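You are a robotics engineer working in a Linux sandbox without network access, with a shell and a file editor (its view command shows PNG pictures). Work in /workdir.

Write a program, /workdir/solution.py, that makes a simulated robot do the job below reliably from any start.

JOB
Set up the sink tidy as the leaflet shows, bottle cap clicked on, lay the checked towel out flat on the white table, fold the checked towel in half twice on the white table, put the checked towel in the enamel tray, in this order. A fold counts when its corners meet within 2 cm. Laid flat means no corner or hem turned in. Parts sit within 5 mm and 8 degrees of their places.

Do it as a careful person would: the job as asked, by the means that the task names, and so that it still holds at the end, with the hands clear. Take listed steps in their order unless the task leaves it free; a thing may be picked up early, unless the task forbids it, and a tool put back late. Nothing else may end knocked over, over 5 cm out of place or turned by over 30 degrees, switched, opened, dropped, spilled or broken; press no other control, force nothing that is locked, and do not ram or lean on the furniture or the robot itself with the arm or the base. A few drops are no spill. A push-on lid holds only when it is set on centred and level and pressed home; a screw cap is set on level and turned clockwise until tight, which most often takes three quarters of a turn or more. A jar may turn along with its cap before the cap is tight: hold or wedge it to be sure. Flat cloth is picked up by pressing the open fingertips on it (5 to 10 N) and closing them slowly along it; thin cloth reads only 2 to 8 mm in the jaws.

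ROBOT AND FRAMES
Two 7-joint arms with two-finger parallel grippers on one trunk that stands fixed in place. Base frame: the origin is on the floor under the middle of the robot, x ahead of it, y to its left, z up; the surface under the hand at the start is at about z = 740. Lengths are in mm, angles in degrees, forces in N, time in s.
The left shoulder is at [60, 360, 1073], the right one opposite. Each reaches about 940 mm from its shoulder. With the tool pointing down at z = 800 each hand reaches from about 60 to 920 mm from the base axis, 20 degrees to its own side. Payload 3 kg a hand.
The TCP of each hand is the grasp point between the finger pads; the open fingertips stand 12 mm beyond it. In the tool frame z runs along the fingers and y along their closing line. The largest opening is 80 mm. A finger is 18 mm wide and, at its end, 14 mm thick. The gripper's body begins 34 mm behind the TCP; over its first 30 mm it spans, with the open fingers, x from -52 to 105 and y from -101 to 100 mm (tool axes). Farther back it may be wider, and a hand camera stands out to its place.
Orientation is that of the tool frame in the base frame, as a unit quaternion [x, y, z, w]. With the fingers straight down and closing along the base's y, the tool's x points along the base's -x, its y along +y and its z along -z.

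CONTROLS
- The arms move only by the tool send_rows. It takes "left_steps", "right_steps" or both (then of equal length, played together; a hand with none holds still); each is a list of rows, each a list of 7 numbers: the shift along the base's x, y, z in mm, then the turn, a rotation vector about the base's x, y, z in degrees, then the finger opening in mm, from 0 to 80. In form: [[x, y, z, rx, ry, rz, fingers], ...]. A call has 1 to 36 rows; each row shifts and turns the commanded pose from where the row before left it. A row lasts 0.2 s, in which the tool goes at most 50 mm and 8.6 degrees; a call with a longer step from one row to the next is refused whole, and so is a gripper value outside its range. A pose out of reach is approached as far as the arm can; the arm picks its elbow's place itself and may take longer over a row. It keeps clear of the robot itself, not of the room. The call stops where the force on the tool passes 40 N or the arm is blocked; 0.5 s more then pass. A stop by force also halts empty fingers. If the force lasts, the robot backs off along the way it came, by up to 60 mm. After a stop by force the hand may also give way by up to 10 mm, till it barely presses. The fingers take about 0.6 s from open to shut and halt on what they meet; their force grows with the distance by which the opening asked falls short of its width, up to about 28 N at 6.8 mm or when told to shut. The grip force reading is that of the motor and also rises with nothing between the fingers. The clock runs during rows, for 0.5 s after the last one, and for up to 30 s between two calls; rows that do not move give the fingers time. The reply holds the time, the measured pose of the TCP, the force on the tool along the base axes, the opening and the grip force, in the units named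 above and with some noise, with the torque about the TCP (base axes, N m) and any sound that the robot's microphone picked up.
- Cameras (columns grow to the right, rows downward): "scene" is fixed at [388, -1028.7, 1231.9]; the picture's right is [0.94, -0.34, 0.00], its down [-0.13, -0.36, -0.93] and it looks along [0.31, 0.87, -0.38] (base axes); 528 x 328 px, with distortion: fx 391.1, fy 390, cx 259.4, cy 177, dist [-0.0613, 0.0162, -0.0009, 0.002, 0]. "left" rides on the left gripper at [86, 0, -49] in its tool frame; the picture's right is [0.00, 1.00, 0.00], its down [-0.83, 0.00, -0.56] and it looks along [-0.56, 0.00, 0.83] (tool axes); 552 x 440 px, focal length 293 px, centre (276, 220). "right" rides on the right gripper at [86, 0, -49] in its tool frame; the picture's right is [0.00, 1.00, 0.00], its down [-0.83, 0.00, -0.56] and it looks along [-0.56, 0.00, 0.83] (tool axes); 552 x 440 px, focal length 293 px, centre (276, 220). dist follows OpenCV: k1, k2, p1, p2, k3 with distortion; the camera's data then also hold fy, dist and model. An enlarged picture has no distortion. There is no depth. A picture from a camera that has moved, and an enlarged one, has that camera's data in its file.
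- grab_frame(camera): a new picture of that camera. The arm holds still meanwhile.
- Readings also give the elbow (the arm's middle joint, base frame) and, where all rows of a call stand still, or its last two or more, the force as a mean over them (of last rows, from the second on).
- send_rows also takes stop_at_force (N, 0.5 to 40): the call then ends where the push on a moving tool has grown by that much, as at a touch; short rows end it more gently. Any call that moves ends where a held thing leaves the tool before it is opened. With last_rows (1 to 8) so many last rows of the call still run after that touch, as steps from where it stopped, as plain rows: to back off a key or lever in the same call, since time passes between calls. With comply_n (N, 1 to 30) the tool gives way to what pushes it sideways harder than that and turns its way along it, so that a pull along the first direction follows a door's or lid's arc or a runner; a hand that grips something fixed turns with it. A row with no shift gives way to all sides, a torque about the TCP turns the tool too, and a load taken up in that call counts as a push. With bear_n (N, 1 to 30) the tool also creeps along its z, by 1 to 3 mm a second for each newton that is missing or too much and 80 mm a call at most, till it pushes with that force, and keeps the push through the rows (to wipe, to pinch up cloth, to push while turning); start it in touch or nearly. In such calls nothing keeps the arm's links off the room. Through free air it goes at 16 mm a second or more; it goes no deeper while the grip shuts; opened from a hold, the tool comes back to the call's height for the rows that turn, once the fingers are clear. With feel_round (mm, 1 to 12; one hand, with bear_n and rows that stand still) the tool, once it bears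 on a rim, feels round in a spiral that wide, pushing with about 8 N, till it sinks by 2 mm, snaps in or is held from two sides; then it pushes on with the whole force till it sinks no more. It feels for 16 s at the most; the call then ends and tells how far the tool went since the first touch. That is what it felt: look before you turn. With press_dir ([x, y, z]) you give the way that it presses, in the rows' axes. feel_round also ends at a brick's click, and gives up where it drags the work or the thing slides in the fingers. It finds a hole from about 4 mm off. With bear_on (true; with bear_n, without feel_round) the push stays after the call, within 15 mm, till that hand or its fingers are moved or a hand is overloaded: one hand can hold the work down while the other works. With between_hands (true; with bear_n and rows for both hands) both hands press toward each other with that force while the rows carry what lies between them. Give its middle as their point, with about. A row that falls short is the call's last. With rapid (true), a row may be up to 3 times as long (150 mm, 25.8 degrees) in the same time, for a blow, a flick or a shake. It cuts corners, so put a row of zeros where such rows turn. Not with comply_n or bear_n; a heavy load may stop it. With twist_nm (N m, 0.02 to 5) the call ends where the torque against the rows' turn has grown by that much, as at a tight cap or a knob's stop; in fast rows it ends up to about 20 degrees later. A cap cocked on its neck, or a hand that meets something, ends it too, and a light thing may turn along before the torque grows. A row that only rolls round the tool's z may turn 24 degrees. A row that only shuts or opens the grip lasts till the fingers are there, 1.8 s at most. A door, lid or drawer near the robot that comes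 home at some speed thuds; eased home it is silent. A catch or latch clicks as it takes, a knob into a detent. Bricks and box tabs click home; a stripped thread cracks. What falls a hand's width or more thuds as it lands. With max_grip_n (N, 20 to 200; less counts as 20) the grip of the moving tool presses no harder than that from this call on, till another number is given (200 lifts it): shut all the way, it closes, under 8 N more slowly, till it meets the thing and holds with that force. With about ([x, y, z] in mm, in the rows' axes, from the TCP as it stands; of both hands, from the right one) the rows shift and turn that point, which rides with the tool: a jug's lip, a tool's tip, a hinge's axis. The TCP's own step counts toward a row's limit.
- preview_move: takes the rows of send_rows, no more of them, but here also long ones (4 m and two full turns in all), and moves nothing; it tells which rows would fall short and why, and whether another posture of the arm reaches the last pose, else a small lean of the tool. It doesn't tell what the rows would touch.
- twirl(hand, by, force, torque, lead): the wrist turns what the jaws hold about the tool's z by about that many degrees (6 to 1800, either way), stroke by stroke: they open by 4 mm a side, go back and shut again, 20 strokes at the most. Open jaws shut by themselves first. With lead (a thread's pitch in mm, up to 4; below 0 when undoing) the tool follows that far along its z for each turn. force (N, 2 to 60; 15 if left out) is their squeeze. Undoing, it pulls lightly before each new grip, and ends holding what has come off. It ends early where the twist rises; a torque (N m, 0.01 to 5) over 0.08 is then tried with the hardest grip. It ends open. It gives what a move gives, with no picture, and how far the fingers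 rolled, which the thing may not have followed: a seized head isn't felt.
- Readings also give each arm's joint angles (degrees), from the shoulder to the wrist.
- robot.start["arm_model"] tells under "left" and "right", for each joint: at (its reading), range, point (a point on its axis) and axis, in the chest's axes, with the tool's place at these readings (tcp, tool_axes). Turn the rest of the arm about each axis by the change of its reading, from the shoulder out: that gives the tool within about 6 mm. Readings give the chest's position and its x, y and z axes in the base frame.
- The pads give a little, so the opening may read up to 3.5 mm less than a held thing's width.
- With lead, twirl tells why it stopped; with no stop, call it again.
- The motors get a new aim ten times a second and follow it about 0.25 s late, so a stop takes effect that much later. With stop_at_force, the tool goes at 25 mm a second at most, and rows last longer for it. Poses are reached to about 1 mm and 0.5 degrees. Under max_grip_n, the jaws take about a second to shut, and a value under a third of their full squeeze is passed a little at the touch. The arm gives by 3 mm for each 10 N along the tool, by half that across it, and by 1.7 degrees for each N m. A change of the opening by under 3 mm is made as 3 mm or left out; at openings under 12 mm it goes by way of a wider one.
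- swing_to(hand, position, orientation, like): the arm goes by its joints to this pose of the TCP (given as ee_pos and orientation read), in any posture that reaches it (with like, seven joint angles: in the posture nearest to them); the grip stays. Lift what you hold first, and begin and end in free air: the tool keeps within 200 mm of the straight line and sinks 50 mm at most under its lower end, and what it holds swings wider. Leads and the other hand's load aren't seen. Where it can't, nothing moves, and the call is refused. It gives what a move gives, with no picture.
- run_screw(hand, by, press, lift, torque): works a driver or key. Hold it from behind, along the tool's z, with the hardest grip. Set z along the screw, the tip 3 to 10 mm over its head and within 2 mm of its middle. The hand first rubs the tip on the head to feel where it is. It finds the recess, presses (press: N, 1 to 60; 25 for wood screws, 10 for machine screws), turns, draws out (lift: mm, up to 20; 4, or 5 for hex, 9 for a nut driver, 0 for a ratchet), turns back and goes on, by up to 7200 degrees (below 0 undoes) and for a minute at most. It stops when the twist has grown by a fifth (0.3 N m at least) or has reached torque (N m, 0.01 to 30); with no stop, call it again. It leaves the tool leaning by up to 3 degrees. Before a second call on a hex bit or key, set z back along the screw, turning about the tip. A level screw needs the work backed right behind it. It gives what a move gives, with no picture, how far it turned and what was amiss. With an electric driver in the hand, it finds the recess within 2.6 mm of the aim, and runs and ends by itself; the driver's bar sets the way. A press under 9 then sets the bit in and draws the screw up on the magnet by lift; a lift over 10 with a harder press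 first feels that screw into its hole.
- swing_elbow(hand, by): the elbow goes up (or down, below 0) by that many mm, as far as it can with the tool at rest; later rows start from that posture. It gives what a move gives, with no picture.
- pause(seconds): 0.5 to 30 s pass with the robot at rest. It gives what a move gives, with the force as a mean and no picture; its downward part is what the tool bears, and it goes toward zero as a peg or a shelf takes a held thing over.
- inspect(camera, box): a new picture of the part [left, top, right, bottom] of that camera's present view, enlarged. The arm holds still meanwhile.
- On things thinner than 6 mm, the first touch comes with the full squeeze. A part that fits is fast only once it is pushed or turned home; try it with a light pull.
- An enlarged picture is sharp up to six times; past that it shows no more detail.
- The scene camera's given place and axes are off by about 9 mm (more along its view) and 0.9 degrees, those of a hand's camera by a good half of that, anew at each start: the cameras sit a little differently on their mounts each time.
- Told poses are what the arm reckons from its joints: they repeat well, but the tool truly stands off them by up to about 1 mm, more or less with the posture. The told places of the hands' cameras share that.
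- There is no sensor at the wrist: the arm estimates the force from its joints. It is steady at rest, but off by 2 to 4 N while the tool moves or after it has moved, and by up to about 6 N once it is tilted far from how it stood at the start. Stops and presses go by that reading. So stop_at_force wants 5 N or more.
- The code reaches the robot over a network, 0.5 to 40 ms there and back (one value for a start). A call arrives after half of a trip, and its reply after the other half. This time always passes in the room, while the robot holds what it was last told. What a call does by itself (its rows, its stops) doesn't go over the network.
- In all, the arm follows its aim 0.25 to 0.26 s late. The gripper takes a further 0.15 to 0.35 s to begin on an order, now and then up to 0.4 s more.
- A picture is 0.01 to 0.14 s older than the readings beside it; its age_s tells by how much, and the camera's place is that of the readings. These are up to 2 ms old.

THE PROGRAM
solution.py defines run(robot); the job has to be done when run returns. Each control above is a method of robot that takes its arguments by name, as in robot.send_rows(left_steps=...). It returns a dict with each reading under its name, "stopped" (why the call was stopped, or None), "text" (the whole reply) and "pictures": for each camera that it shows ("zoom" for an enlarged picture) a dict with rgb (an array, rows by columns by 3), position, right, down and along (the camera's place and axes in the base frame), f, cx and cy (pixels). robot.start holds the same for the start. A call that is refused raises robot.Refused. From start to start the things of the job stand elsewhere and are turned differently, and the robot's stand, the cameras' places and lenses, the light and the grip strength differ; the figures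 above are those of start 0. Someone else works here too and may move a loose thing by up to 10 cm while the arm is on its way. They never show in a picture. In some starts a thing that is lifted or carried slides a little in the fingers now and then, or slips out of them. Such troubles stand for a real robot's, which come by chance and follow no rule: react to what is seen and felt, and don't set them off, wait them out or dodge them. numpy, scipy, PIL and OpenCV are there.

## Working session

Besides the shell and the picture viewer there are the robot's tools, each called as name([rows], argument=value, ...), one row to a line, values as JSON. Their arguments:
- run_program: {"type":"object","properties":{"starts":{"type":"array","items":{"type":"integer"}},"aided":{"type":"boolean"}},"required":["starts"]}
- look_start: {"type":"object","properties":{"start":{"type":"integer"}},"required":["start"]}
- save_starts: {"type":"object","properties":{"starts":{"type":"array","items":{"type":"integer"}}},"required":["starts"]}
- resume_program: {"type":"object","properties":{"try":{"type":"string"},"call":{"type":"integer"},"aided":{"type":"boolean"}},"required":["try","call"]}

Start 0 reads:
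time_s: 0.0
left_ee_pos: [482.6, 237.0, 993.3]
left_orientation: [0.0, 1.0, 0.0, 0.0]
left_wrist_force: [0.0, 0.0, 0.0]
left_torque: [0.0, 0.0, 0.0]
left_grip_width: 80.2
left_grasp_force: 0.1
left_joint angles: [9.6, -12.3, 6.6, 144.8, 1.9, 47.5, 14.8]
left_elbow: [71.1, 349.1, 1398.9]
right_ee_pos: [629.9, -229.5, 1001.9]
right_orientation: [-0.001, 1.0, 0.0, 0.0]
right_wrist_force: [0.0, 0.0, 0.0]
right_torque: [0.0, 0.0, 0.0]
right_grip_width: 80.2
right_grasp_force: 0.1
right_joint angles: [8.4, 10.4, 4.7, 115.9, -1.0, 53.8, 13.5]
right_elbow: [196.1, -333.1, 1369.2]
chest position: [-0.2, -0.1, 1073.1]
chest axes: [[1.0, 0.0004, 0.0], [-0.0004, 1.0, 0.0], [0.0, 0.0, 1.0]]
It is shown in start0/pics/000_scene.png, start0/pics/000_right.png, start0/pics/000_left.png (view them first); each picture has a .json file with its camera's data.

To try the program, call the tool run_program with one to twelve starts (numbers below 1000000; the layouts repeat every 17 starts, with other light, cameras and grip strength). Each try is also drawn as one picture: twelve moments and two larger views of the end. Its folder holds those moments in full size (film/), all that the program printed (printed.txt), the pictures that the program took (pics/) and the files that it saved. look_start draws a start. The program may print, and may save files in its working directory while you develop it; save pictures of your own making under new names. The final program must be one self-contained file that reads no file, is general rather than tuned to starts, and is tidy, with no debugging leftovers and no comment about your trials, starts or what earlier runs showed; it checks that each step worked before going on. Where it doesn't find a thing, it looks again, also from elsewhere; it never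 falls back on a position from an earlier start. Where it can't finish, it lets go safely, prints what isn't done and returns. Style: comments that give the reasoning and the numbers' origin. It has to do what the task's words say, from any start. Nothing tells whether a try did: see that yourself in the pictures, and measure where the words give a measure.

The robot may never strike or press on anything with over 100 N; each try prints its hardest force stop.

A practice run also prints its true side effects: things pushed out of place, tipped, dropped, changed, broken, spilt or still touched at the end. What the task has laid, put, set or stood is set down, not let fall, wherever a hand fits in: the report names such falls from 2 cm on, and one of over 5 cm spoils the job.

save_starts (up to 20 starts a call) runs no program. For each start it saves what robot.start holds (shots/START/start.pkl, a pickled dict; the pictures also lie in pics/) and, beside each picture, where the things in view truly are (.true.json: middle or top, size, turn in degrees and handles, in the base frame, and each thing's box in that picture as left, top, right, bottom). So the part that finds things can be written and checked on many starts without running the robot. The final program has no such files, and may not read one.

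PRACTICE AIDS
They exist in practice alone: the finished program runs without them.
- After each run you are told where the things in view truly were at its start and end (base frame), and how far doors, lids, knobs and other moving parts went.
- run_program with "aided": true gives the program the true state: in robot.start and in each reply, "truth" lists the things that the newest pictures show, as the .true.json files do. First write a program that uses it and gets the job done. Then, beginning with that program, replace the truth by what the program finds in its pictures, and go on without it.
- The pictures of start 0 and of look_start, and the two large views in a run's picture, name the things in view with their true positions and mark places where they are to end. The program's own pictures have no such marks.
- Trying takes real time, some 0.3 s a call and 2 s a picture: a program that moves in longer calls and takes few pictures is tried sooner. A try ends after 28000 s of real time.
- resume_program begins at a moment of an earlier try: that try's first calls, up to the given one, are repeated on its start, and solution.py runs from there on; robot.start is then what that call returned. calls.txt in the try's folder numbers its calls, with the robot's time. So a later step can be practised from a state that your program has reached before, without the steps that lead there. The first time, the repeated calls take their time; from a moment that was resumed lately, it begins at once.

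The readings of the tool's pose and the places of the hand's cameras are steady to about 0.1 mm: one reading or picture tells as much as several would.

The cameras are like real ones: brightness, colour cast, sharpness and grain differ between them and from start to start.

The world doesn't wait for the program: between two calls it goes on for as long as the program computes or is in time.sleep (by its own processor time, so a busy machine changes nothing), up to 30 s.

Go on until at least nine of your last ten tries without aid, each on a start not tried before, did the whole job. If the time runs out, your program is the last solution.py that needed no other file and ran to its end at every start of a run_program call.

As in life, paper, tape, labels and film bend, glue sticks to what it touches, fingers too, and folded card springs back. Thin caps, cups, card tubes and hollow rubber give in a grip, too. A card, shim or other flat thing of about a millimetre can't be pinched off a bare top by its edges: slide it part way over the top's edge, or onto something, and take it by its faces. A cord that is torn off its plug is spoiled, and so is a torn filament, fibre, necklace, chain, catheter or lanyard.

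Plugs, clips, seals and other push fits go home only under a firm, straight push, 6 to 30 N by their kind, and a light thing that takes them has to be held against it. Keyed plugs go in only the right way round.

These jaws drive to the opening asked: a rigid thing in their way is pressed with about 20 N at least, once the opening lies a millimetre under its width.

```bash
cd /workdir; ls -laR . | head -50; cat start0/pics/*.json; nproc; free -g; python3 -V; pip list 2>/dev/null
```

```text
.:
total 16
drwxr-xr-x  4 agent agent 4096 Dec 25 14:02 .
drwxr-xr-x 22 root  root  4096 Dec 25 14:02 ..
drwxr-xr-x  2 agent agent 4096 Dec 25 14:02 pics
drwxr-xr-x  3 agent agent 4096 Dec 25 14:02 start0

./pics:
total 8
drwxr-xr-x 2 agent agent 4096 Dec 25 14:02 .
drwxr-xr-x 4 agent agent 4096 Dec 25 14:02 ..

./start0:
total 12
drwxr-xr-x 3 agent agent 4096 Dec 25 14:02 .
drwxr-xr-x 4 agent agent 4096 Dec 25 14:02 ..
drwxr-xr-x 2 agent agent 4096 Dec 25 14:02 pics

./start0/pics:
total 980
drwxr-xr-x 2 agent agent   4096 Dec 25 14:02 .
drwxr-xr-x 3 agent agent   4096 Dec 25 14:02 ..
-rw-r--r-- 1 agent agent    192 Jan  1  1970 000_left.json
-rw-r--r-- 1 agent agent 384729 Jan  1  1970 000_left.png
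-rw-r--r-- 1 agent agent    195 Jan  1  1970 000_right.json
-rw-r--r-- 1 agent agent 336184 Jan  1  1970 000_right.png
-rw-r--r-- 1 agent agent    275 Jan  1  1970 000_scene.json
-rw-r--r-- 1 agent agent 254044 Jan  1  1970 000_scene.png
{"position": [396.3, 237.1, 1041.3], "right": [-0.0009, 1.0, -0.0001], "down": [0.828, 0.0009, 0.5608], "along": [0.5608, 0.0003, -0.828], "f": 292.6, "cx": 276.0, "cy": 220.0, "age_s": 0.035}{"position": [543.8, -230.1, 1050.7], "right": [-0.0015, 1.0, -0.0001], "down": [0.8281, 0.0013, 0.5606], "along": [0.5606, 0.0007, -0.8281], "f": 292.6, "cx": 276.0, "cy": 220.0, "age_s": 0.025}{"position": [388.0, -1028.7, 1231.9], "right": [0.9422, -0.335, 0.0], "down": [-0.1264, -0.3554, -0.9261], "along": [0.3103, 0.8726, -0.3772], "f": 391.1, "cx": 259.4, "cy": 177.0, "fy": 390.0, "dist": [-0.0613, 0.0162, -0.0009, 0.002, 0], "model": "radial", "age_s": 0.025}2
               total        used        free      shared  buff/cache   available
Mem:               3           0           3           0           0           3
Swap:              0           0           0
Python 3.13.15
```

View /workdir/start0/pics/000_scene.png

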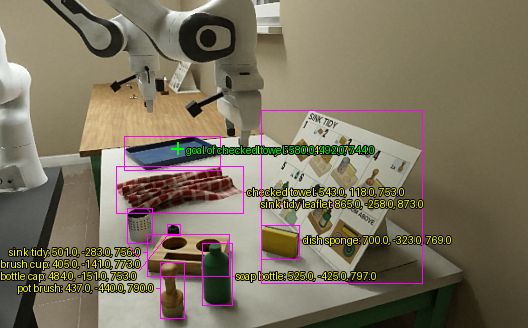

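View /workdir/start0/pics/000_left.png

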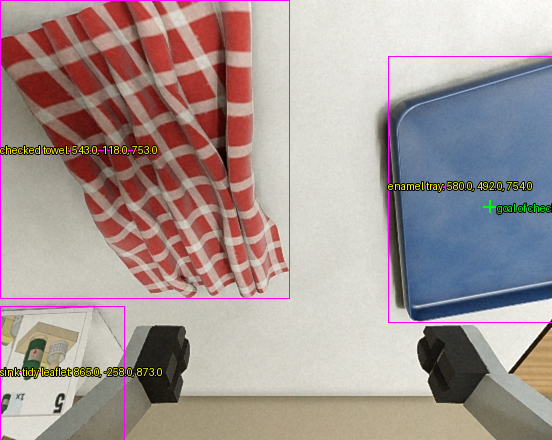

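View /workdir/start0/pics/000_right.png

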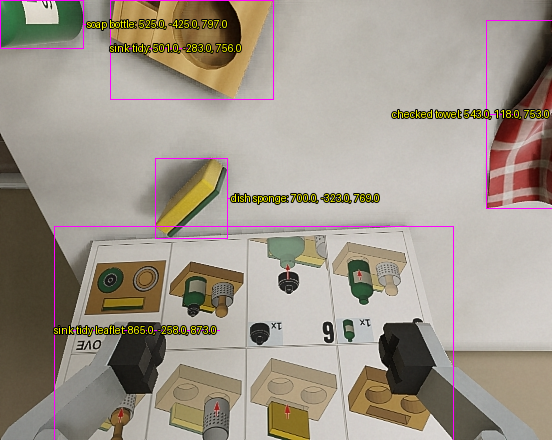

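save_starts(starts=[0,1,2,3,4,5,6,7,8,9,10,11,12,13,14,15,16])

```text
shots/0: start.pkl, pics/000_scene.true.json, pics/000_right.true.json, pics/000_left.true.json
shots/1: start.pkl, pics/000_scene.true.json, pics/000_right.true.json, pics/000_left.true.json
shots/2: start.pkl, pics/000_scene.true.json, pics/000_right.true.json, pics/000_left.true.json
shots/3: start.pkl, pics/000_scene.true.json, pics/000_right.true.json, pics/000_left.true.json
shots/4: start.pkl, pics/000_scene.true.json, pics/000_right.true.json, pics/000_left.true.json
shots/5: start.pkl, pics/000_scene.true.json, pics/000_right.true.json, pics/000_left.true.json
shots/6: start.pkl, pics/000_scene.true.json, pics/000_right.true.json, pics/000_left.true.json
shots/7: start.pkl, pics/000_scene.true.json, pics/000_right.true.json, pics/000_left.true.json
shots/8: start.pkl, pics/000_scene.true.json, pics/000_right.true.json, pics/000_left.true.json
shots/9: start.pkl, pics/000_scene.true.json, pics/000_right.true.json, pics/000_left.true.json
shots/10: start.pkl, pics/000_scene.true.json, pics/000_right.true.json, pics/000_left.true.json
shots/11: start.pkl, pics/000_scene.true.json, pics/000_right.true.json, pics/000_left.true.json
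shots/12: start.pkl, pics/000_scene.true.json, pics/000_right.true.json, pics/000_left.true.json
shots/13: start.pkl, pics/000_scene.true.json, pics/000_right.true.json, pics/000_left.true.json
shots/14: start.pkl, pics/000_scene.true.json, pics/000_right.true.json, pics/000_left.true.json
shots/15: start.pkl, pics/000_scene.true.json, pics/000_right.true.json, pics/000_left.true.json
shots/16: start.pkl, pics/000_scene.true.json, pics/000_right.true.json, pics/000_left.true.json
```

look_start(start=1)

```text
time_s: 0.0
left_ee_pos: [495.5, 244.0, 1029.5]
left_orientation: [-0.001, 1.0, 0.0, 0.0]
left_wrist_force: [0.0, 0.0, 0.0]
left_torque: [0.0, 0.0, 0.0]
left_grip_width: 80.0
left_grasp_force: 0.1
left_joint angles: [7.0, -13.8, 7.7, 140.3, 2.3, 53.4, 13.2]
left_elbow: [63.0, 349.1, 1398.9]
right_ee_pos: [499.3, -204.6, 1084.8]
right_orientation: [0.001, 1.0, 0.002, -0.001]
right_wrist_force: [0.0, 0.0, 0.0]
right_torque: [0.0, 0.0, 0.0]
right_grip_width: 80.0
right_grasp_force: 0.1
right_joint angles: [10.9, -14.7, 8.0, 132.6, 2.5, 62.0, 17.6]
right_elbow: [57.1, -349.0, 1398.8]
chest position: [-0.0, 0.0, 1072.9]
chest axes: [[1.0, 0.0004, 0.0], [-0.0004, 1.0, 0.0], [0.0, 0.0, 1.0]]
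pictures: runs/002_start1/pics/000_scene.png, runs/002_start1/pics/000_right.png, runs/002_start1/pics/000_left.png
```

```bash
cd /workdir; cat shots/0/pics/000_scene.true.json; echo; cat shots/0/pics/000_right.true.json; echo; ls shots/0/pics; python3 -c "
import pickle
s=pickle.load(open('shots/0/start.pkl','rb'))
for k,v in s.items():
    if k=='pictures':
        for c,p in v.items():
            print(c,{a:(b if a!='rgb' else b.shape) for a,b in p.items()})
    else: print(k,':',v)
import numpy,scipy,cv2,PIL
print(numpy.__version__,scipy.__version__,cv2.__version__,PIL.__version__)
"; python3 -c "import matplotlib" ; python3 -c "import mujoco"; python3 -c "import skimage"; python3 -c "import torch"
```

```text
{"time_s": 0.0, "things": [{"name": "sink tidy", "centre": [501.0, -283.0, 756.0], "size": [156.0, 110.0, 32.0], "yaw": 154.0, "tilt": 0, "foot_top_z": [740.0, 772.0], "box": [147, 234, 229, 276]}, {"name": "dish sponge", "centre": [700.0, -323.0, 769.0], "size": [84.0, 23.0, 58.0], "yaw": -46.0, "tilt": 0, "foot_top_z": [740.0, 798.0], "box": [261, 225, 299, 259]}, {"name": "brush cup", "centre": [405.0, -141.0, 773.0], "size": [54.0, 54.0, 66.0], "yaw": -103.0, "tilt": 0, "foot_top_z": [740.0, 806.0], "box": [127, 208, 152, 243]}, {"name": "pot brush", "centre": [437.0, -440.0, 790.0], "size": [42.0, 42.0, 101.0], "yaw": 97.0, "tilt": 0, "foot_top_z": [740.0, 841.0], "box": [160, 262, 184, 318]}, {"name": "soap bottle", "centre": [525.0, -425.0, 797.0], "size": [54.0, 54.0, 114.0], "yaw": -146.0, "tilt": 0, "foot_top_z": [740.0, 854.0], "box": [202, 243, 232, 305]}, {"name": "bottle cap", "centre": [484.0, -151.0, 753.0], "size": [30.0, 30.0, 27.0], "yaw": 22.0, "tilt": 0, "foot_top_z": [740.0, 767.0], "box": [167, 224, 180, 235]}, {"name": "checked towel",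 "centre": [543.0, 118.0, 753.0], "corners": [[356.0, 204.0, 755.0], [408.0, -19.0, 741.0], [729.0, 38.0, 741.0], [683.0, 244.0, 741.0]], "top_z": 781.0, "own_corners": [[408.0, -19.0, 741.0], [729.0, 38.0, 741.0], [683.0, 244.0, 741.0], [356.0, 197.0, 741.0]], "lies_open": 0.39, "box": [116, 166, 243, 213]}, {"name": "white table", "top": [675.0, 70.0, 740.0], "size": [1190.0, 730.0], "yaw": 90.0}, {"name": "towel tray", "top": [580.0, 492.0, 744.0], "size": [229.0, 314.0], "yaw": -73.0}, {"name": "sink tidy leaflet", "centre": [865.0, -258.0, 873.0], "size": [420.0, 193.0, 265.0], "yaw": -86.0, "tilt": 0, "foot_top_z": [740.0, 1005.0], "box": [261, 110, 422, 283]}, {"name": "enamel tray", "centre": [580.0, 492.0, 754.0], "size": [235.0, 320.0, 28.0], "yaw": -73.0, "tilt": 0, "foot_top_z": [740.0, 768.0], "box": [124, 136, 220, 170]}]}
{"time_s": 0.0, "things": [{"name": "sink tidy", "centre": [501.0, -283.0, 756.0], "size": [156.0, 110.0, 32.0], "yaw": 154.0, "tilt": 0, "foot_top_z": [740.0, 772.0], "box": [110, 0, 273, 99]}, {"name": "dish sponge", "centre": [700.0, -323.0, 769.0], "size": [84.0, 23.0, 58.0], "yaw": -46.0, "tilt": 0, "foot_top_z": [740.0, 798.0], "box": [155, 158, 227, 238]}, {"name": "brush cup", "centre": [405.0, -141.0, 773.0], "size": [54.0, 54.0, 66.0], "yaw": -103.0, "tilt": 0, "foot_top_z": [740.0, 806.0]}, {"name": "pot brush", "centre": [437.0, -440.0, 790.0], "size": [42.0, 42.0, 101.0], "yaw": 97.0, "tilt": 0, "foot_top_z": [740.0, 841.0]}, {"name": "soap bottle", "centre": [525.0, -425.0, 797.0], "size": [54.0, 54.0, 114.0], "yaw": -146.0, "tilt": 0, "foot_top_z": [740.0, 854.0], "box": [0, 0, 83, 48]}, {"name": "bottle cap", "centre": [484.0, -151.0, 753.0], "size": [30.0, 30.0, 27.0], "yaw": 22.0, "tilt": 0, "foot_top_z": [740.0, 767.0]},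 {"name": "checked towel", "centre": [543.0, 118.0, 753.0], "corners": [[356.0, 204.0, 755.0], [408.0, -19.0, 741.0], [729.0, 38.0, 741.0], [683.0, 244.0, 741.0]], "top_z": 781.0, "own_corners": [[408.0, -19.0, 741.0], [729.0, 38.0, 741.0], [683.0, 244.0, 741.0], [356.0, 197.0, 741.0]], "lies_open": 0.39, "box": [486, 20, 552, 208]}, {"name": "white table", "top": [675.0, 70.0, 740.0], "size": [1190.0, 730.0], "yaw": 90.0}, {"name": "towel tray", "top": [580.0, 492.0, 744.0], "size": [229.0, 314.0], "yaw": -73.0}, {"name": "sink tidy leaflet", "centre": [865.0, -258.0, 873.0], "size": [420.0, 193.0, 265.0], "yaw": -86.0, "tilt": 0, "foot_top_z": [740.0, 1005.0], "box": [54, 226, 453, 440]}, {"name": "enamel tray", "centre": [580.0, 492.0, 754.0], "size": [235.0, 320.0, 28.0], "yaw": -73.0, "tilt": 0, "foot_top_z": [740.0, 768.0]}]}
000_left.json
000_left.png
000_left.true.json
000_right.json
000_right.png
000_right.true.json
000_scene.json
000_scene.png
000_scene.true.json
stopped : None
text : time_s: 0.0
left_ee_pos: [482.6, 237.0, 993.3]
left_orientation: [0.0, 1.0, 0.0, 0.0]
left_wrist_force: [0.0, 0.0, 0.0]
left_torque: [0.0, 0.0, 0.0]
left_grip_width: 80.2
left_grasp_force: 0.1
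left_joint angles: [9.6, -12.3, 6.6, 144.8, 1.9, 47.5, 14.8]
left_elbow: [71.1, 349.1, 1398.9]
right_ee_pos: [629.9, -229.5, 1001.9]
right_orientation: [-0.001, 1.0, 0.0, 0.0]
right_wrist_force: [0.0, 0.0, 0.0]
right_torque: [0.0, 0.0, 0.0]
right_grip_width: 80.2
right_grasp_force: 0.1
right_joint angles: [8.4, 10.4, 4.7, 115.9, -1.0, 53.8, 13.5]
right_elbow: [196.1, -333.1, 1369.2]
chest position: [-0.2, -0.1, 1073.1]
chest axes: [[1.0, 0.0004, 0.0], [-0.0004, 1.0, 0.0], [0.0, 0.0, 1.0]]
time_s : 0.0
left_ee_pos : [482.6, 237.0, 993.3]
left_orientation : [0.0, 1.0, 0.0, 0.0]
left_wrist_force : [0.0, 0.0, 0.0]
left_torque : [0.0, 0.0, 0.0]
left_grip_width : 80.2
left_grasp_force : 0.1
left_joint angles : [9.6, -12.3, 6.6, 144.8, 1.9, 47.5, 14.8]
left_elbow : [71.1, 349.1, 1398.9]
right_ee_pos : [629.9, -229.5, 1001.9]
right_orientation : [-0.001, 1.0, 0.0, 0.0]
right_wrist_force : [0.0, 0.0, 0.0]
right_torque : [0.0, 0.0, 0.0]
right_grip_width : 80.2
right_grasp_force : 0.1
right_joint angles : [8.4, 10.4, 4.7, 115.9, -1.0, 53.8, 13.5]
right_elbow : [196.1, -333.1, 1369.2]
chest position : [-0.2, -0.1, 1073.1]
chest axes : [[1.0, 0.0004, 0.0], [-0.0004, 1.0, 0.0], [0.0, 0.0, 1.0]]
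scene {'position': array([  388. , -1028.7,  1231.9]), 'right': array([ 0.9422, -0.335 ,  0.    ]), 'down': array([-0.1264, -0.3554, -0.9261]), 'along': array([ 0.3103,  0.8726, -0.3772]), 'f': 391.1, 'cx': 259.4, 'cy': 177.0, 'fy': 390.0, 'dist': array([-0.0613,  0.0162, -0.0009,  0.002 ,  0.    ]), 'model': 'radial', 'age_s': 0.025, 'rgb': (328, 528, 3)}
right {'position': array([ 543.8, -230.1, 1050.7]), 'right': array([-1.5e-03,  1.0e+00, -1.0e-04]), 'down': array([0.8281, 0.0013, 0.5606]), 'along': array([ 5.606e-01,  7.000e-04, -8.281e-01]), 'f': 292.6, 'cx': 276.0, 'cy': 220.0, 'age_s': 0.025, 'rgb': (440, 552, 3)}
left {'position': array([ 396.3,  237.1, 1041.3]), 'right': array([-9.e-04,  1.e+00, -1.e-04]), 'down': array([0.828 , 0.0009, 0.5608]), 'along': array([ 5.608e-01,  3.000e-04, -8.280e-01]), 'f': 292.6, 'cx': 276.0, 'cy': 220.0, 'age_s': 0.035, 'rgb': (440, 552, 3)}
arm_model : {'left': {'at': [9.64, -12.3, 6.59, 144.78, 1.91, 47.49, 14.82], 'range': [[-164.0, 164.0], [-99.0, 99.0], [-164.0, 164.0], [6.0, 174.0], [-164.0, 164.0], [-33.0, 179.0], [-209.0, 119.0]], 'point': [[60.0, 360.0, 0.0], [60.0, 360.0, 0.0], [-6.4, 371.3, 308.7], [71.0, 348.5, 326.2], [397.7, 259.4, 127.3], [397.7, 259.4, 127.3], [482.7, 236.9, 20.2]], 'axis': [[0.0, 0.0, -1.0], [0.1675, 0.9859, 0.0], [0.21, -0.0357, -0.977], [0.277, 0.9606, 0.0244], [-0.7123, 0.1882, 0.6762], [0.2554, 0.9668, -0.0001], [0.0006, -0.0001, 1.0]], 'slides': [False, False, False, False, False, False, False], 'tcp': [482.7, 236.9, -79.8], 'tool_axes': [[-1.0, -0.0005, 0.0006], [-0.0005, 1.0, 0.0001], [-0.0006, 0.0001, -1.0]]}, 'right': {'at': [8.37, 10.39, 4.68, 115.86, -1.03, 53.82, 13.53], 'range': [[-164.0, 164.0], [-99.0, 99.0], [-164.0, 164.0], [6.0, 174.0], [-164.0, 164.0], [-33.0, 179.0], [-209.0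, 119.0]], 'point': [[60.0, -360.0, 0.0], [60.0, -360.0, 0.0], [116.4, -351.7, 310.8], [195.4, -333.3, 296.0], [544.3, -250.5, 135.7], [544.3, -250.5, 135.7], [629.8, -229.8, 28.7]], 'axis': [[0.0, 0.0, 1.0], [-0.1455, 0.9894, 0.0], [0.1784, 0.0262, 0.9836], [-0.2245, 0.9744, 0.0147], [0.7843, 0.1896, -0.5907], [-0.2349, 0.972, 0.0002], [-0.0005, 0.0001, -1.0]], 'slides': [False, False, False, False, False, False, False], 'tcp': [629.7, -229.8, -71.3], 'tool_axes': [[-1.0, -0.001, 0.0005], [-0.001, 1.0, 0.0001], [-0.0005, 0.0001, -1.0]]}}
2.3.5 1.16.1 4.12.0 12.3.0Traceback (most recent call last):
  File "<string>", line 1, in <module>
    import matplotlib
ModuleNotFoundError: No module named 'matplotlib'
Traceback (most recent call last):
  File "<string>", line 1, in <module>
    import skimage
ModuleNotFoundError: No module named 'skimage'
Traceback (most recent call last):
  File "<string>", line 1, in <module>
    import torch
ModuleNotFoundError: No module named 'torch'
```

```bash
cd /workdir; mkdir -p tmp; python3 -c "
import pickle,cv2,numpy as np
for cam in ['scene','right','left']:
    ims=[]
    for i in range(17):
        s=pickle.load(open(f'shots/{i}/start.pkl','rb'))
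        im=s['pictures'][cam]['rgb'][:,:,::-1].copy()
        cv2.putText(im,str(i),(5,25),0,0.9,(0,255,255),2)
        ims.append(im)
    ims.append(ims[0]*0)
    for k in range(2):
        g=ims[k*9:(k+1)*9]
        cv2.imwrite(f'tmp/all_{cam}_{k}.png',np.vstack([np.hstack(g[r*3:r*3+3]) for r in range(3)]))
"
```

```text
(no output)
```

View /workdir/tmp/all_scene_0.png

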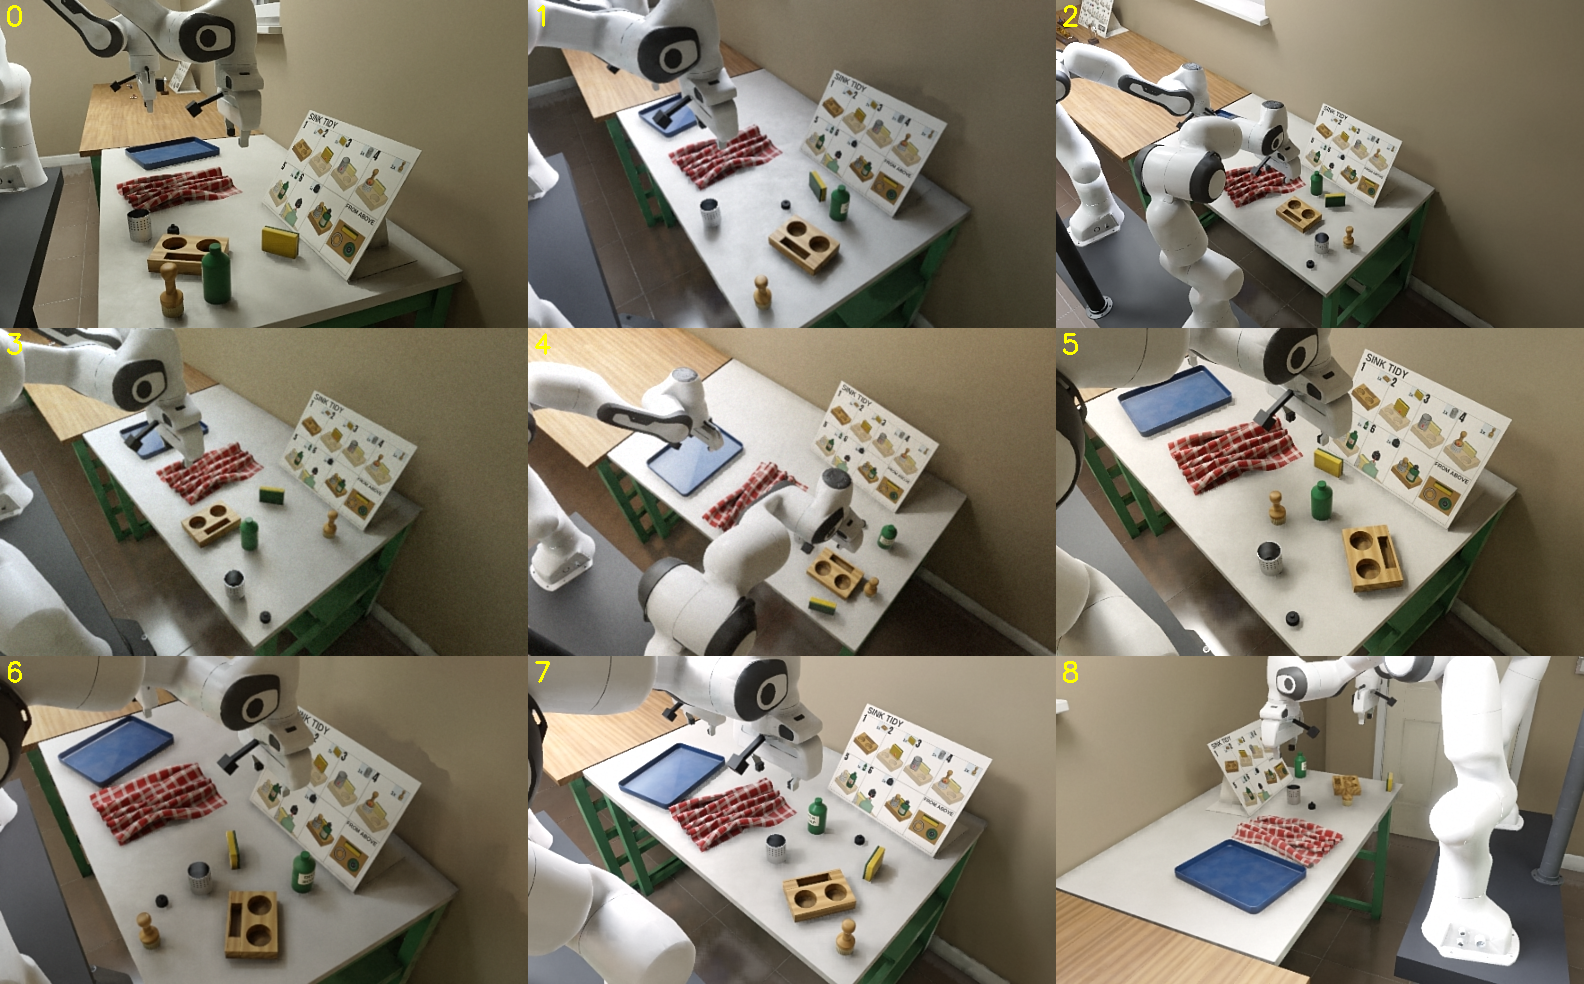

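View /workdir/tmp/all_scene_1.png

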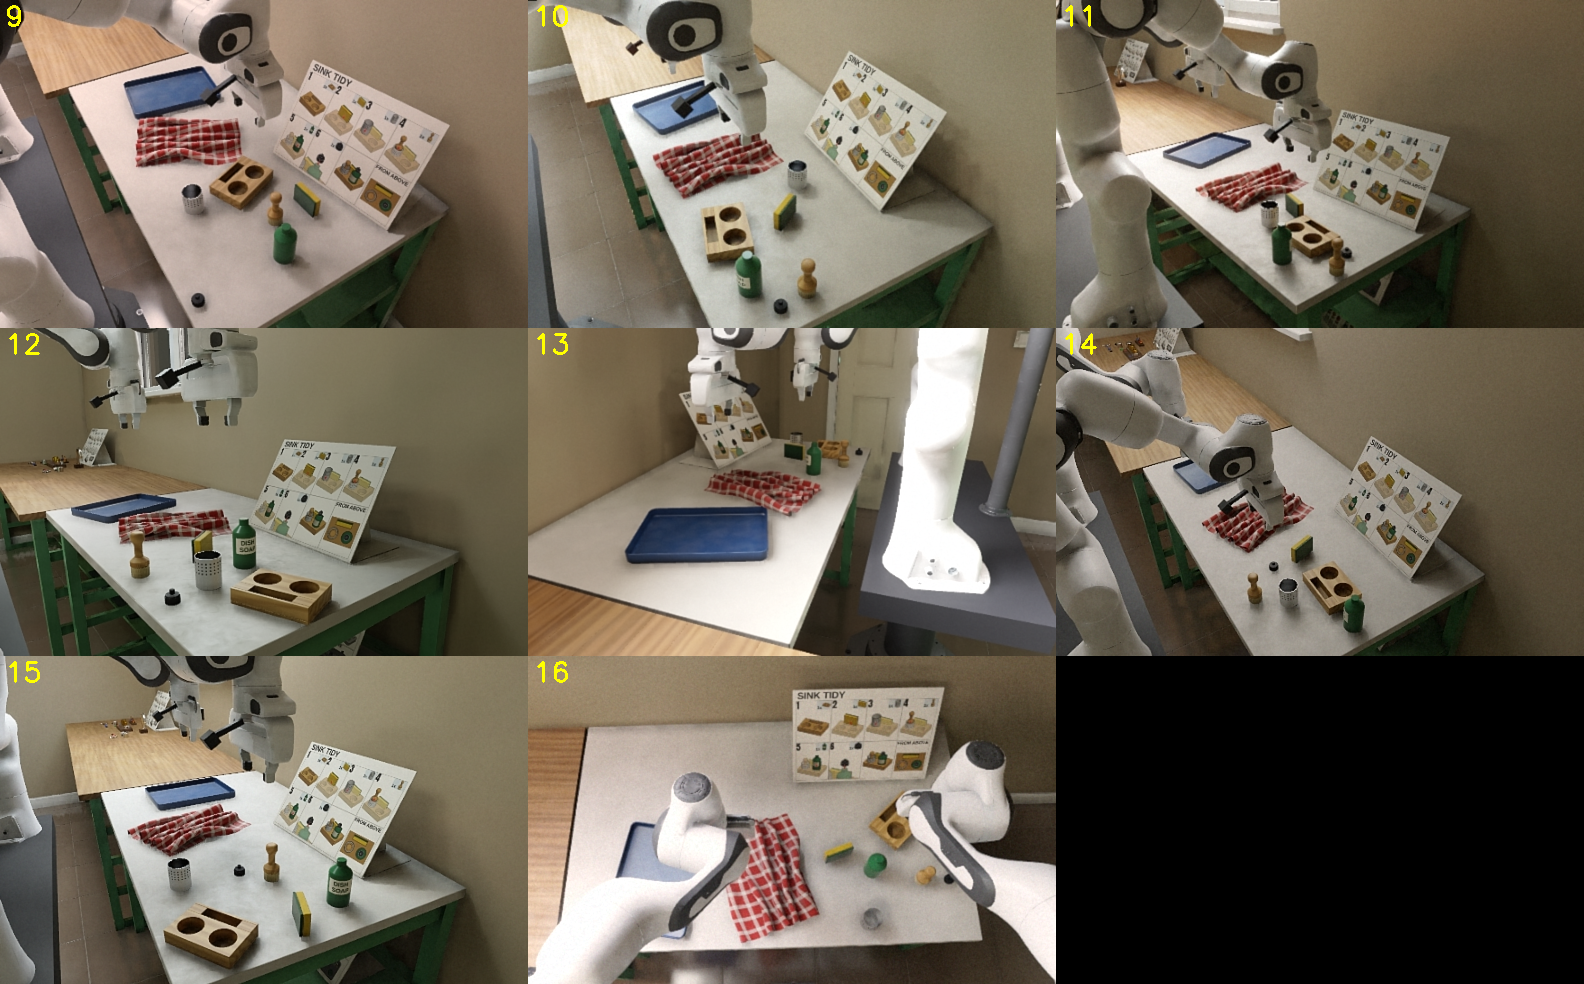

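View /workdir/tmp/all_left_0.png

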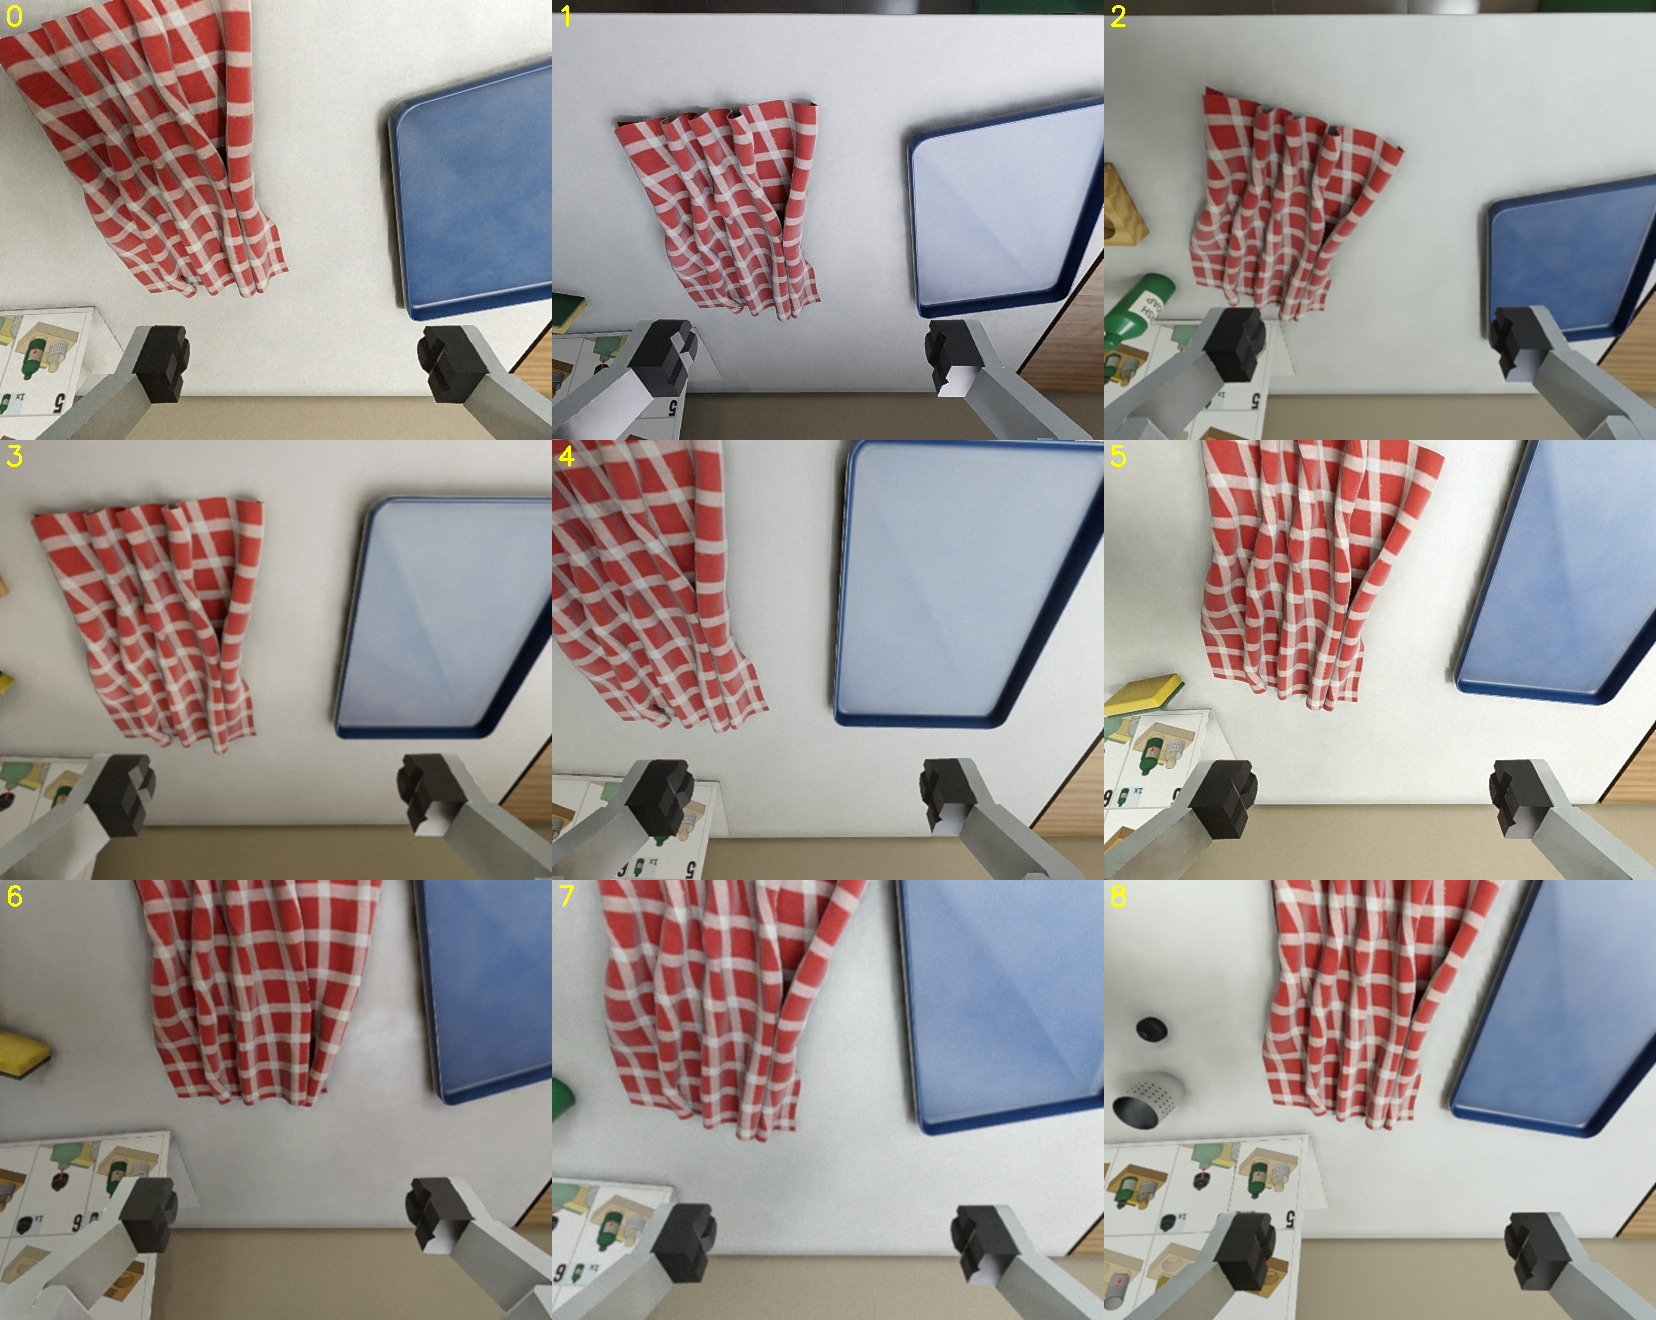

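```bash
cd /workdir; python3 -c "
import json
for i in range(17):
    t=json.load(open(f'shots/{i}/pics/000_scene.true.json'))['things']
    print('---',i)
    for x in t:
        if 'corners' in x: print('  ',x['name'],x['own_corners'],x['top_z'],x['lies_open'])
        elif x['name']=='towel tray': pass
        else: print('  ',x['name'],x.get('centre',x.get('top')),x['size'],x['yaw'],x.get('tilt') or '')
" | sed 's/\.0//g'
```

```text
--- 0
   sink tidy [501, -283, 756] [156, 110, 32] 154 
   dish sponge [700, -323, 769] [84, 23, 58] -46 
   brush cup [405, -141, 773] [54, 54, 66] -103 
   pot brush [437, -440, 790] [42, 42, 101] 97 
   soap bottle [525, -425, 797] [54, 54, 114] -146 
   bottle cap [484, -151, 753] [30, 30, 27] 22 
   checked towel [[408, -19, 741], [729, 38, 741], [683, 244, 741], [356, 197, 741]] 781 0.39
   white table [675, 70, 740] [1190, 730] 90 
   sink tidy leaflet [865, -258, 873] [420, 193, 265] -86 
   enamel tray [580, 492, 754] [235, 320, 28] -73 
--- 1
   sink tidy [646, -353, 756] [156, 110, 32] 104 
   dish sponge [804, -208, 769] [84, 23, 58] 76 
   brush cup [484, -126, 773] [54, 54, 66] 142 
   pot brush [471, -431, 790] [42, 42, 101] -110 
   soap bottle [797, -317, 797] [54, 54, 114] 29 
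   bottle cap [691, -201, 753] [30, 30, 27] 121 
   checked towel [[506, 11, 741], [832, 25, 741], [812, 240, 743], [484, 232, 741]] 780 0.39
   white table [775, 70, 740] [1190, 730] 90 
   enamel tray [650, 488, 754] [235, 320, 28] -78 
--- 2
   sink tidy [609, -203, 756] [156, 110, 32] 89 
   dish sponge [761, -268, 769] [84, 23, 58] 138 
   brush cup [544, -384, 773] [54, 54, 66] -134 
   pot brush [626, -448, 790] [42, 42, 101] -7 
   soap bottle [770, -157, 797] [54, 54, 114] -179 
   bottle cap [458, -405, 753] [30, 30, 27] -19 
   checked towel [[467, 23, 741], [771, -95, 741], [839, 110, 742], [535, 234, 741]] 780 0.4
   white table [775, 70, 740] [1190, 730] 90 
--- 3
   sink tidy [547, -189, 756] [156, 110, 32] -180 
   dish sponge [768, -227, 769] [84, 23, 58] 130 
   brush cup [463, -427, 773] [54, 54, 66] 123 
   pot brush [809, -451, 790] [42, 42, 101] 165 
   soap bottle [595, -325, 797] [54, 54, 114] 81 
   bottle cap [475, -540, 753] [30, 30, 27] -65 
   checked towel [[542, -70, 741], [868, -70, 741], [861, 141, 743], [530, 152, 741]] 781 0.39
   white table [775, 20, 740] [1190, 730] 90 
   enamel tray [685, 376, 754] [235, 320, 28] -90 
--- 4
   sink tidy [568, -382, 756] [156, 110, 32] -89 
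   dish sponge [447, -419, 769] [84, 23, 58] 113 
   brush cup [608, -208, 773] [54, 54, 66] 59 
   pot brush [591, -505, 790] [42, 42, 101] 111 
   soap bottle [777, -445, 797] [54, 54, 114] -57 
   bottle cap [786, -341, 753] [30, 30, 27] 35 
   checked towel [[466, -114, 741], [791, -97, 741], [768, 119, 743], [440, 108, 741]] 780 0.4
   white table [775, 20, 740] [1190, 730] 90 
   enamel tray [621, 330, 754] [235, 320, 28] -92 
--- 5
   sink tidy [578, -408, 756] [156, 110, 32] -125 
   dish sponge [714, -125, 769] [84, 23, 58] -78 
   brush cup [398, -261, 773] [54, 54, 66] -160 
   pot brush [499, -164, 790] [42, 42, 101] -48 
   soap bottle [594, -224, 797] [54, 54, 114] 150 
   bottle cap [346, -396, 753] [30, 30, 27] 93 
   checked towel [[387, 52, 741], [702, -34, 741], [747, 177, 747], [433, 268, 741]] 779 0.39
   white table [675, 70, 740] [1190, 730] 90 
   enamel tray [567, 452, 754] [235, 320, 28] -97 
   sink tidy leaflet [869, -265, 873] [420, 193, 265] -87 
--- 6
   sink tidy [513, -355, 756] [156, 110, 32] 58 
   dish sponge [580, -150, 769] [84, 23, 58] -112 
   brush cup [467, -193, 773] [54, 54, 66] 142 
   pot brush [305, -273, 790] [42, 42, 101] 16 
   soap bottle [678, -315, 797] [54, 54, 114] 2 
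   bottle cap [367, -187, 753] [30, 30, 27] -106 
   checked towel [[341, 42, 741], [667, 41, 741], [658, 255, 741], [327, 261, 741]] 779 0.43
   white table [625, 70, 740] [1190, 730] 90 
   sink tidy leaflet [842, -181, 873] [420, 193, 265] -84 
   enamel tray [478, 461, 754] [235, 320, 28] -69 
--- 7
   sink tidy [502, -379, 756] [156, 110, 32] -31 
   dish sponge [674, -426, 769] [84, 23, 58] 11 
   brush cup [532, -203, 773] [54, 54, 66] -119 
   pot brush [433, -514, 790] [42, 42, 101] 130 
   soap bottle [699, -209, 797] [54, 54, 114] -104 
   bottle cap [743, -335, 753] [30, 30, 27] -171 
   checked towel [[400, -35, 741], [715, -116, 741], [758, 95, 746], [443, 183, 741]] 780 0.39
   white table [725, 20, 740] [1190, 730] 90 
   enamel tray [568, 336, 754] [235, 320, 28] -77 
--- 8
   sink tidy [617, -421, 756] [156, 110, 32] -65 
   dish sponge [449, -502, 769] [84, 23, 58] -77 
   brush cup [755, -194, 773] [54, 54, 66] 9 
   pot brush [554, -262, 790] [42, 42, 101] 135 
   soap bottle [860, -477, 797] [54, 54, 114] -78 
   bottle cap [667, -173, 753] [30, 30, 27] -171 
   checked towel [[465, 13, 741], [785, -46, 741], [815, 166, 743], [493, 235, 741]] 779 0.39
   white table [775, 20, 740] [1190, 730] 90 
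   enamel tray [657, 356, 754] [235, 320, 28] -101 
--- 9
   sink tidy [607, -199, 756] [156, 110, 32] 22 
   dish sponge [711, -361, 769] [84, 23, 58] 92 
   brush cup [454, -204, 773] [54, 54, 66] 21 
   pot brush [613, -357, 790] [42, 42, 101] 174 
   soap bottle [570, -459, 797] [54, 54, 114] 115 
   bottle cap [339, -458, 753] [30, 30, 27] 97 
   checked towel [[374, 39, 741], [664, -111, 741], [754, 87, 743], [465, 242, 741]] 781 0.39
   white table [675, 20, 740] [1190, 730] 90 
   sink tidy leaflet [891, -318, 873] [420, 193, 265] -80 
   enamel tray [630, 354, 754] [235, 320, 28] -98 
--- 10
   sink tidy [581, -275, 756] [156, 110, 32] 75 
   dish sponge [733, -298, 769] [84, 23, 58] -147 
   brush cup [833, -188, 773] [54, 54, 66] 158 
   pot brush [667, -513, 790] [42, 42, 101] 166 
   soap bottle [564, -446, 797] [54, 54, 114] -83 
   bottle cap [598, -522, 753] [30, 30, 27] 57 
   checked towel [[527, -92, 741], [852, -75, 741], [831, 138, 742], [501, 128, 741]] 780 0.4
   white table [825, 20, 740] [1190, 730] 90 
   enamel tray [690, 390, 754] [235, 320, 28] -78 
--- 11
   sink tidy [556, -380, 756] [156, 110, 32] -90 
   dish sponge [619, -236, 769] [84, 23, 58] 80 
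   brush cup [526, -233, 773] [54, 54, 66] -110 
   pot brush [516, -545, 790] [42, 42, 101] 99 
   soap bottle [441, -412, 797] [54, 54, 114] 74 
   bottle cap [587, -508, 753] [30, 30, 27] -112 
   checked towel [[480, -111, 741], [805, -85, 741], [780, 127, 742], [449, 109, 741]] 779 0.4
   white table [725, 20, 740] [1190, 730] 90 
   sink tidy leaflet [900, -331, 873] [420, 193, 265] -83 
--- 12
   sink tidy [569, -488, 756] [156, 110, 32] 111 
   dish sponge [574, -193, 769] [84, 23, 58] 39 
   brush cup [502, -340, 773] [54, 54, 66] 87 
   pot brush [410, -201, 790] [42, 42, 101] -48 
   soap bottle [622, -300, 797] [54, 54, 114] -16 
   bottle cap [409, -362, 753] [30, 30, 27] 29 
   checked towel [[447, 47, 741], [748, -78, 741], [820, 126, 743], [520, 257, 741]] 781 0.4
   white table [725, 20, 740] [1190, 730] 90 
   enamel tray [602, 428, 754] [235, 320, 28] -72 
--- 13
   sink tidy [422, -391, 756] [156, 110, 32] -86 
   dish sponge [534, -273, 769] [84, 23, 58] -12 
   brush cup [565, -406, 773] [54, 54, 66] 86 
   pot brush [330, -244, 790] [42, 42, 101] -163 
   soap bottle [418, -130, 797] [54, 54, 114] 108 
   bottle cap [294, -412, 753] [30, 30, 27] -124 
   checked towel [[353, 10, 741], [668, -71, 741], [711, 141, 742], [395, 227, 741]] 780 0.39
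   white table [625, 70, 740] [1190, 730] 90 
   enamel tray [564, 404, 754] [235, 320, 28] -69 
   sink tidy leaflet [820, -266, 873] [420, 193, 265] -98 
--- 14
   sink tidy [651, -427, 756] [156, 110, 32] 88 
   dish sponge [656, -252, 769] [84, 23, 58] -161 
   brush cup [525, -396, 773] [54, 54, 66] -123 
   pot brush [445, -340, 790] [42, 42, 101] 96 
   soap bottle [630, -565, 797] [54, 54, 114] -135 
   bottle cap [550, -255, 753] [30, 30, 27] -83 
   checked towel [[511, -150, 741], [823, -58, 741], [753, 145, 742], [435, 59, 741]] 780 0.4
   white table [725, -30, 740] [1190, 730] 90 
--- 15
   sink tidy [461, -420, 756] [156, 110, 32] -55 
   dish sponge [648, -459, 769] [84, 23, 58] 70 
   brush cup [460, -197, 773] [54, 54, 66] -39 
   pot brush [680, -266, 790] [42, 42, 101] 75 
   soap bottle [771, -427, 797] [54, 54, 114] -33 
   bottle cap [616, -207, 753] [30, 30, 27] 78 
   checked towel [[475, -31, 741], [784, 72, 741], [708, 272, 743], [391, 177, 741]] 779 0.39
   white table [725, 70, 740] [1190, 730] 90 
   enamel tray [685, 453, 754] [235, 320, 28] -88 
--- 16
   sink tidy [671, -328, 756] [156, 110, 32] -47 
   dish sponge [568, -133, 769] [84, 23, 58] 110 
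   brush cup [370, -210, 773] [54, 54, 66] -44 
   pot brush [488, -375, 790] [42, 42, 101] 40 
   soap bottle [521, -234, 797] [54, 54, 114] 51 
   bottle cap [484, -457, 753] [30, 30, 27] 135 
   checked towel [[394, -72, 741], [709, 12, 741], [646, 216, 741], [323, 137, 741]] 778 0.44
   white table [675, 70, 740] [1190, 730] 90 
   enamel tray [510, 395, 754] [235, 320, 28] -101 
   sink tidy leaflet [910, -220, 873] [420, 193, 265] -90 
```

```bash
cd /workdir; mkdir -p dev; cat > dev/base.py <<'EOF'
import numpy as np, cv2, pickle
from scipy.spatial.transform import Rotation as Rot

DOWN = np.diag([-1.0, 1.0, -1.0])
def rz(a): return Rot.from_euler('z', a, degrees=True).as_matrix()
def ry(a): return Rot.from_euler('y', a, degrees=True).as_matrix()
def rx(a): return Rot.from_euler('x', a, degrees=True).as_matrix()
def down(yaw=0, pitch=0, roll=0): return rz(yaw) @ ry(pitch) @ rx(roll) @ DOWN

class Bot:
    def __init__(s, robot):
        s.r = robot; s.st = dict(robot.start); s.grip = {h: 80.0 for h in ('left', 'right')}
        s.n = 0
        for h in s.grip:
            w = s.st[h + '_grip_width']
            s.grip[h] = min(80.0, w) if s.st[h+'_grasp_force'] < 3 else 0
    def up(s, rep):
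        s.st.update(rep); return rep
    def pos(s, h): return np.array(s.st[h + '_ee_pos'], float)
    def rot(s, h): return Rot.from_quat(s.st[h + '_orientation']).as_matrix()
    def force(s, h): return np.array(s.st[h + '_wrist_force'], float)
    def rows(s, h, p=None, R=None, g=None, step=45, astep=8, n=None):
        d = np.zeros(3) if p is None else np.array(p, float) - s.pos(h)
        w = np.zeros(3) if R is None else Rot.from_matrix(R @ s.rot(h).T).as_rotvec(degrees=True)
        if g is not None: s.grip[h] = g
        if n is None: n = int(max(1, np.ceil(np.linalg.norm(d) / step), np.ceil(np.linalg.norm(w) / astep)))
        return [[*map(float, d / n), *map(float, w / n), float(s.grip[h])]] * n
    def send(s, rows, **kw):
        n = len(next(iter(rows.values())))
        for i in range(0, n, 36):
            rep = s.up(s.r.send_rows(**{h + '_steps': v[i:i + 36] for h, v in rows.items()}, **kw))
            if rep['stopped']: print('STOPPED', rep['stopped']); break
        return rep
    def move(s, h, p=None, R=None, g=None, step=45, astep=8, **kw):
        return s.send({h: s.rows(h, p, R, g, step, astep)}, **kw)
    def move2(s, L, Rr, step=45, astep=8, **kw):
        n = max(len(s.rows('left', *L, step=step, astep=astep)), len(s.rows('right', *Rr, step=step, astep=astep)))
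        return s.send({'left': s.rows('left', *L, n=n), 'right': s.rows('right', *Rr, n=n)}, **kw)
    def snap(s, cam, name=None):
        rep = s.up(s.r.grab_frame(camera=cam))
        p = rep['pictures'][cam]
        if name: pickle.dump({'pic': p, 'truth': rep.get('truth')}, open(name + '.pkl', 'wb'))
        return p
    def truth(s):
        return {t['name']: t for t in s.st.get('truth', [])}
EOF
cat > dev/e1.py <<'EOF'
def run(robot):
    b = Bot(robot)
    print(type(robot.start.get('truth')), robot.start.get('truth'))
    rep = b.move('right', [600, -260, 1080], down(0, -25))
    print(rep['text']); print(rep.keys(), rep['pictures'].keys())
    b.snap('right')
    rep = robot.inspect(camera='right', box=[130, 100, 420, 330])
    print(rep['text'], {k: v for k, v in rep['pictures']['zoom'].items() if k != 'rgb'}, rep['pictures']['zoom']['rgb'].shape)
    rep = b.move('right', [480, -300, 1100], down(0, 34))
    print(rep['text'])
    b.snap('right')
    robot.inspect(camera='right', box=[130, 100, 420, 330])
    rep = b.move('left', [540, 130, 1100], down(0, 34))
    print(rep['text'])
    b.snap('left')
    b.snap('scene')
    robot.inspect(camera='scene', box=[255, 105, 425, 285])
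    robot.inspect(camera='scene', box=[120, 200, 240, 320])
EOF
cat dev/base.py dev/e1.py > solution.py
```

```text
(no output)
```

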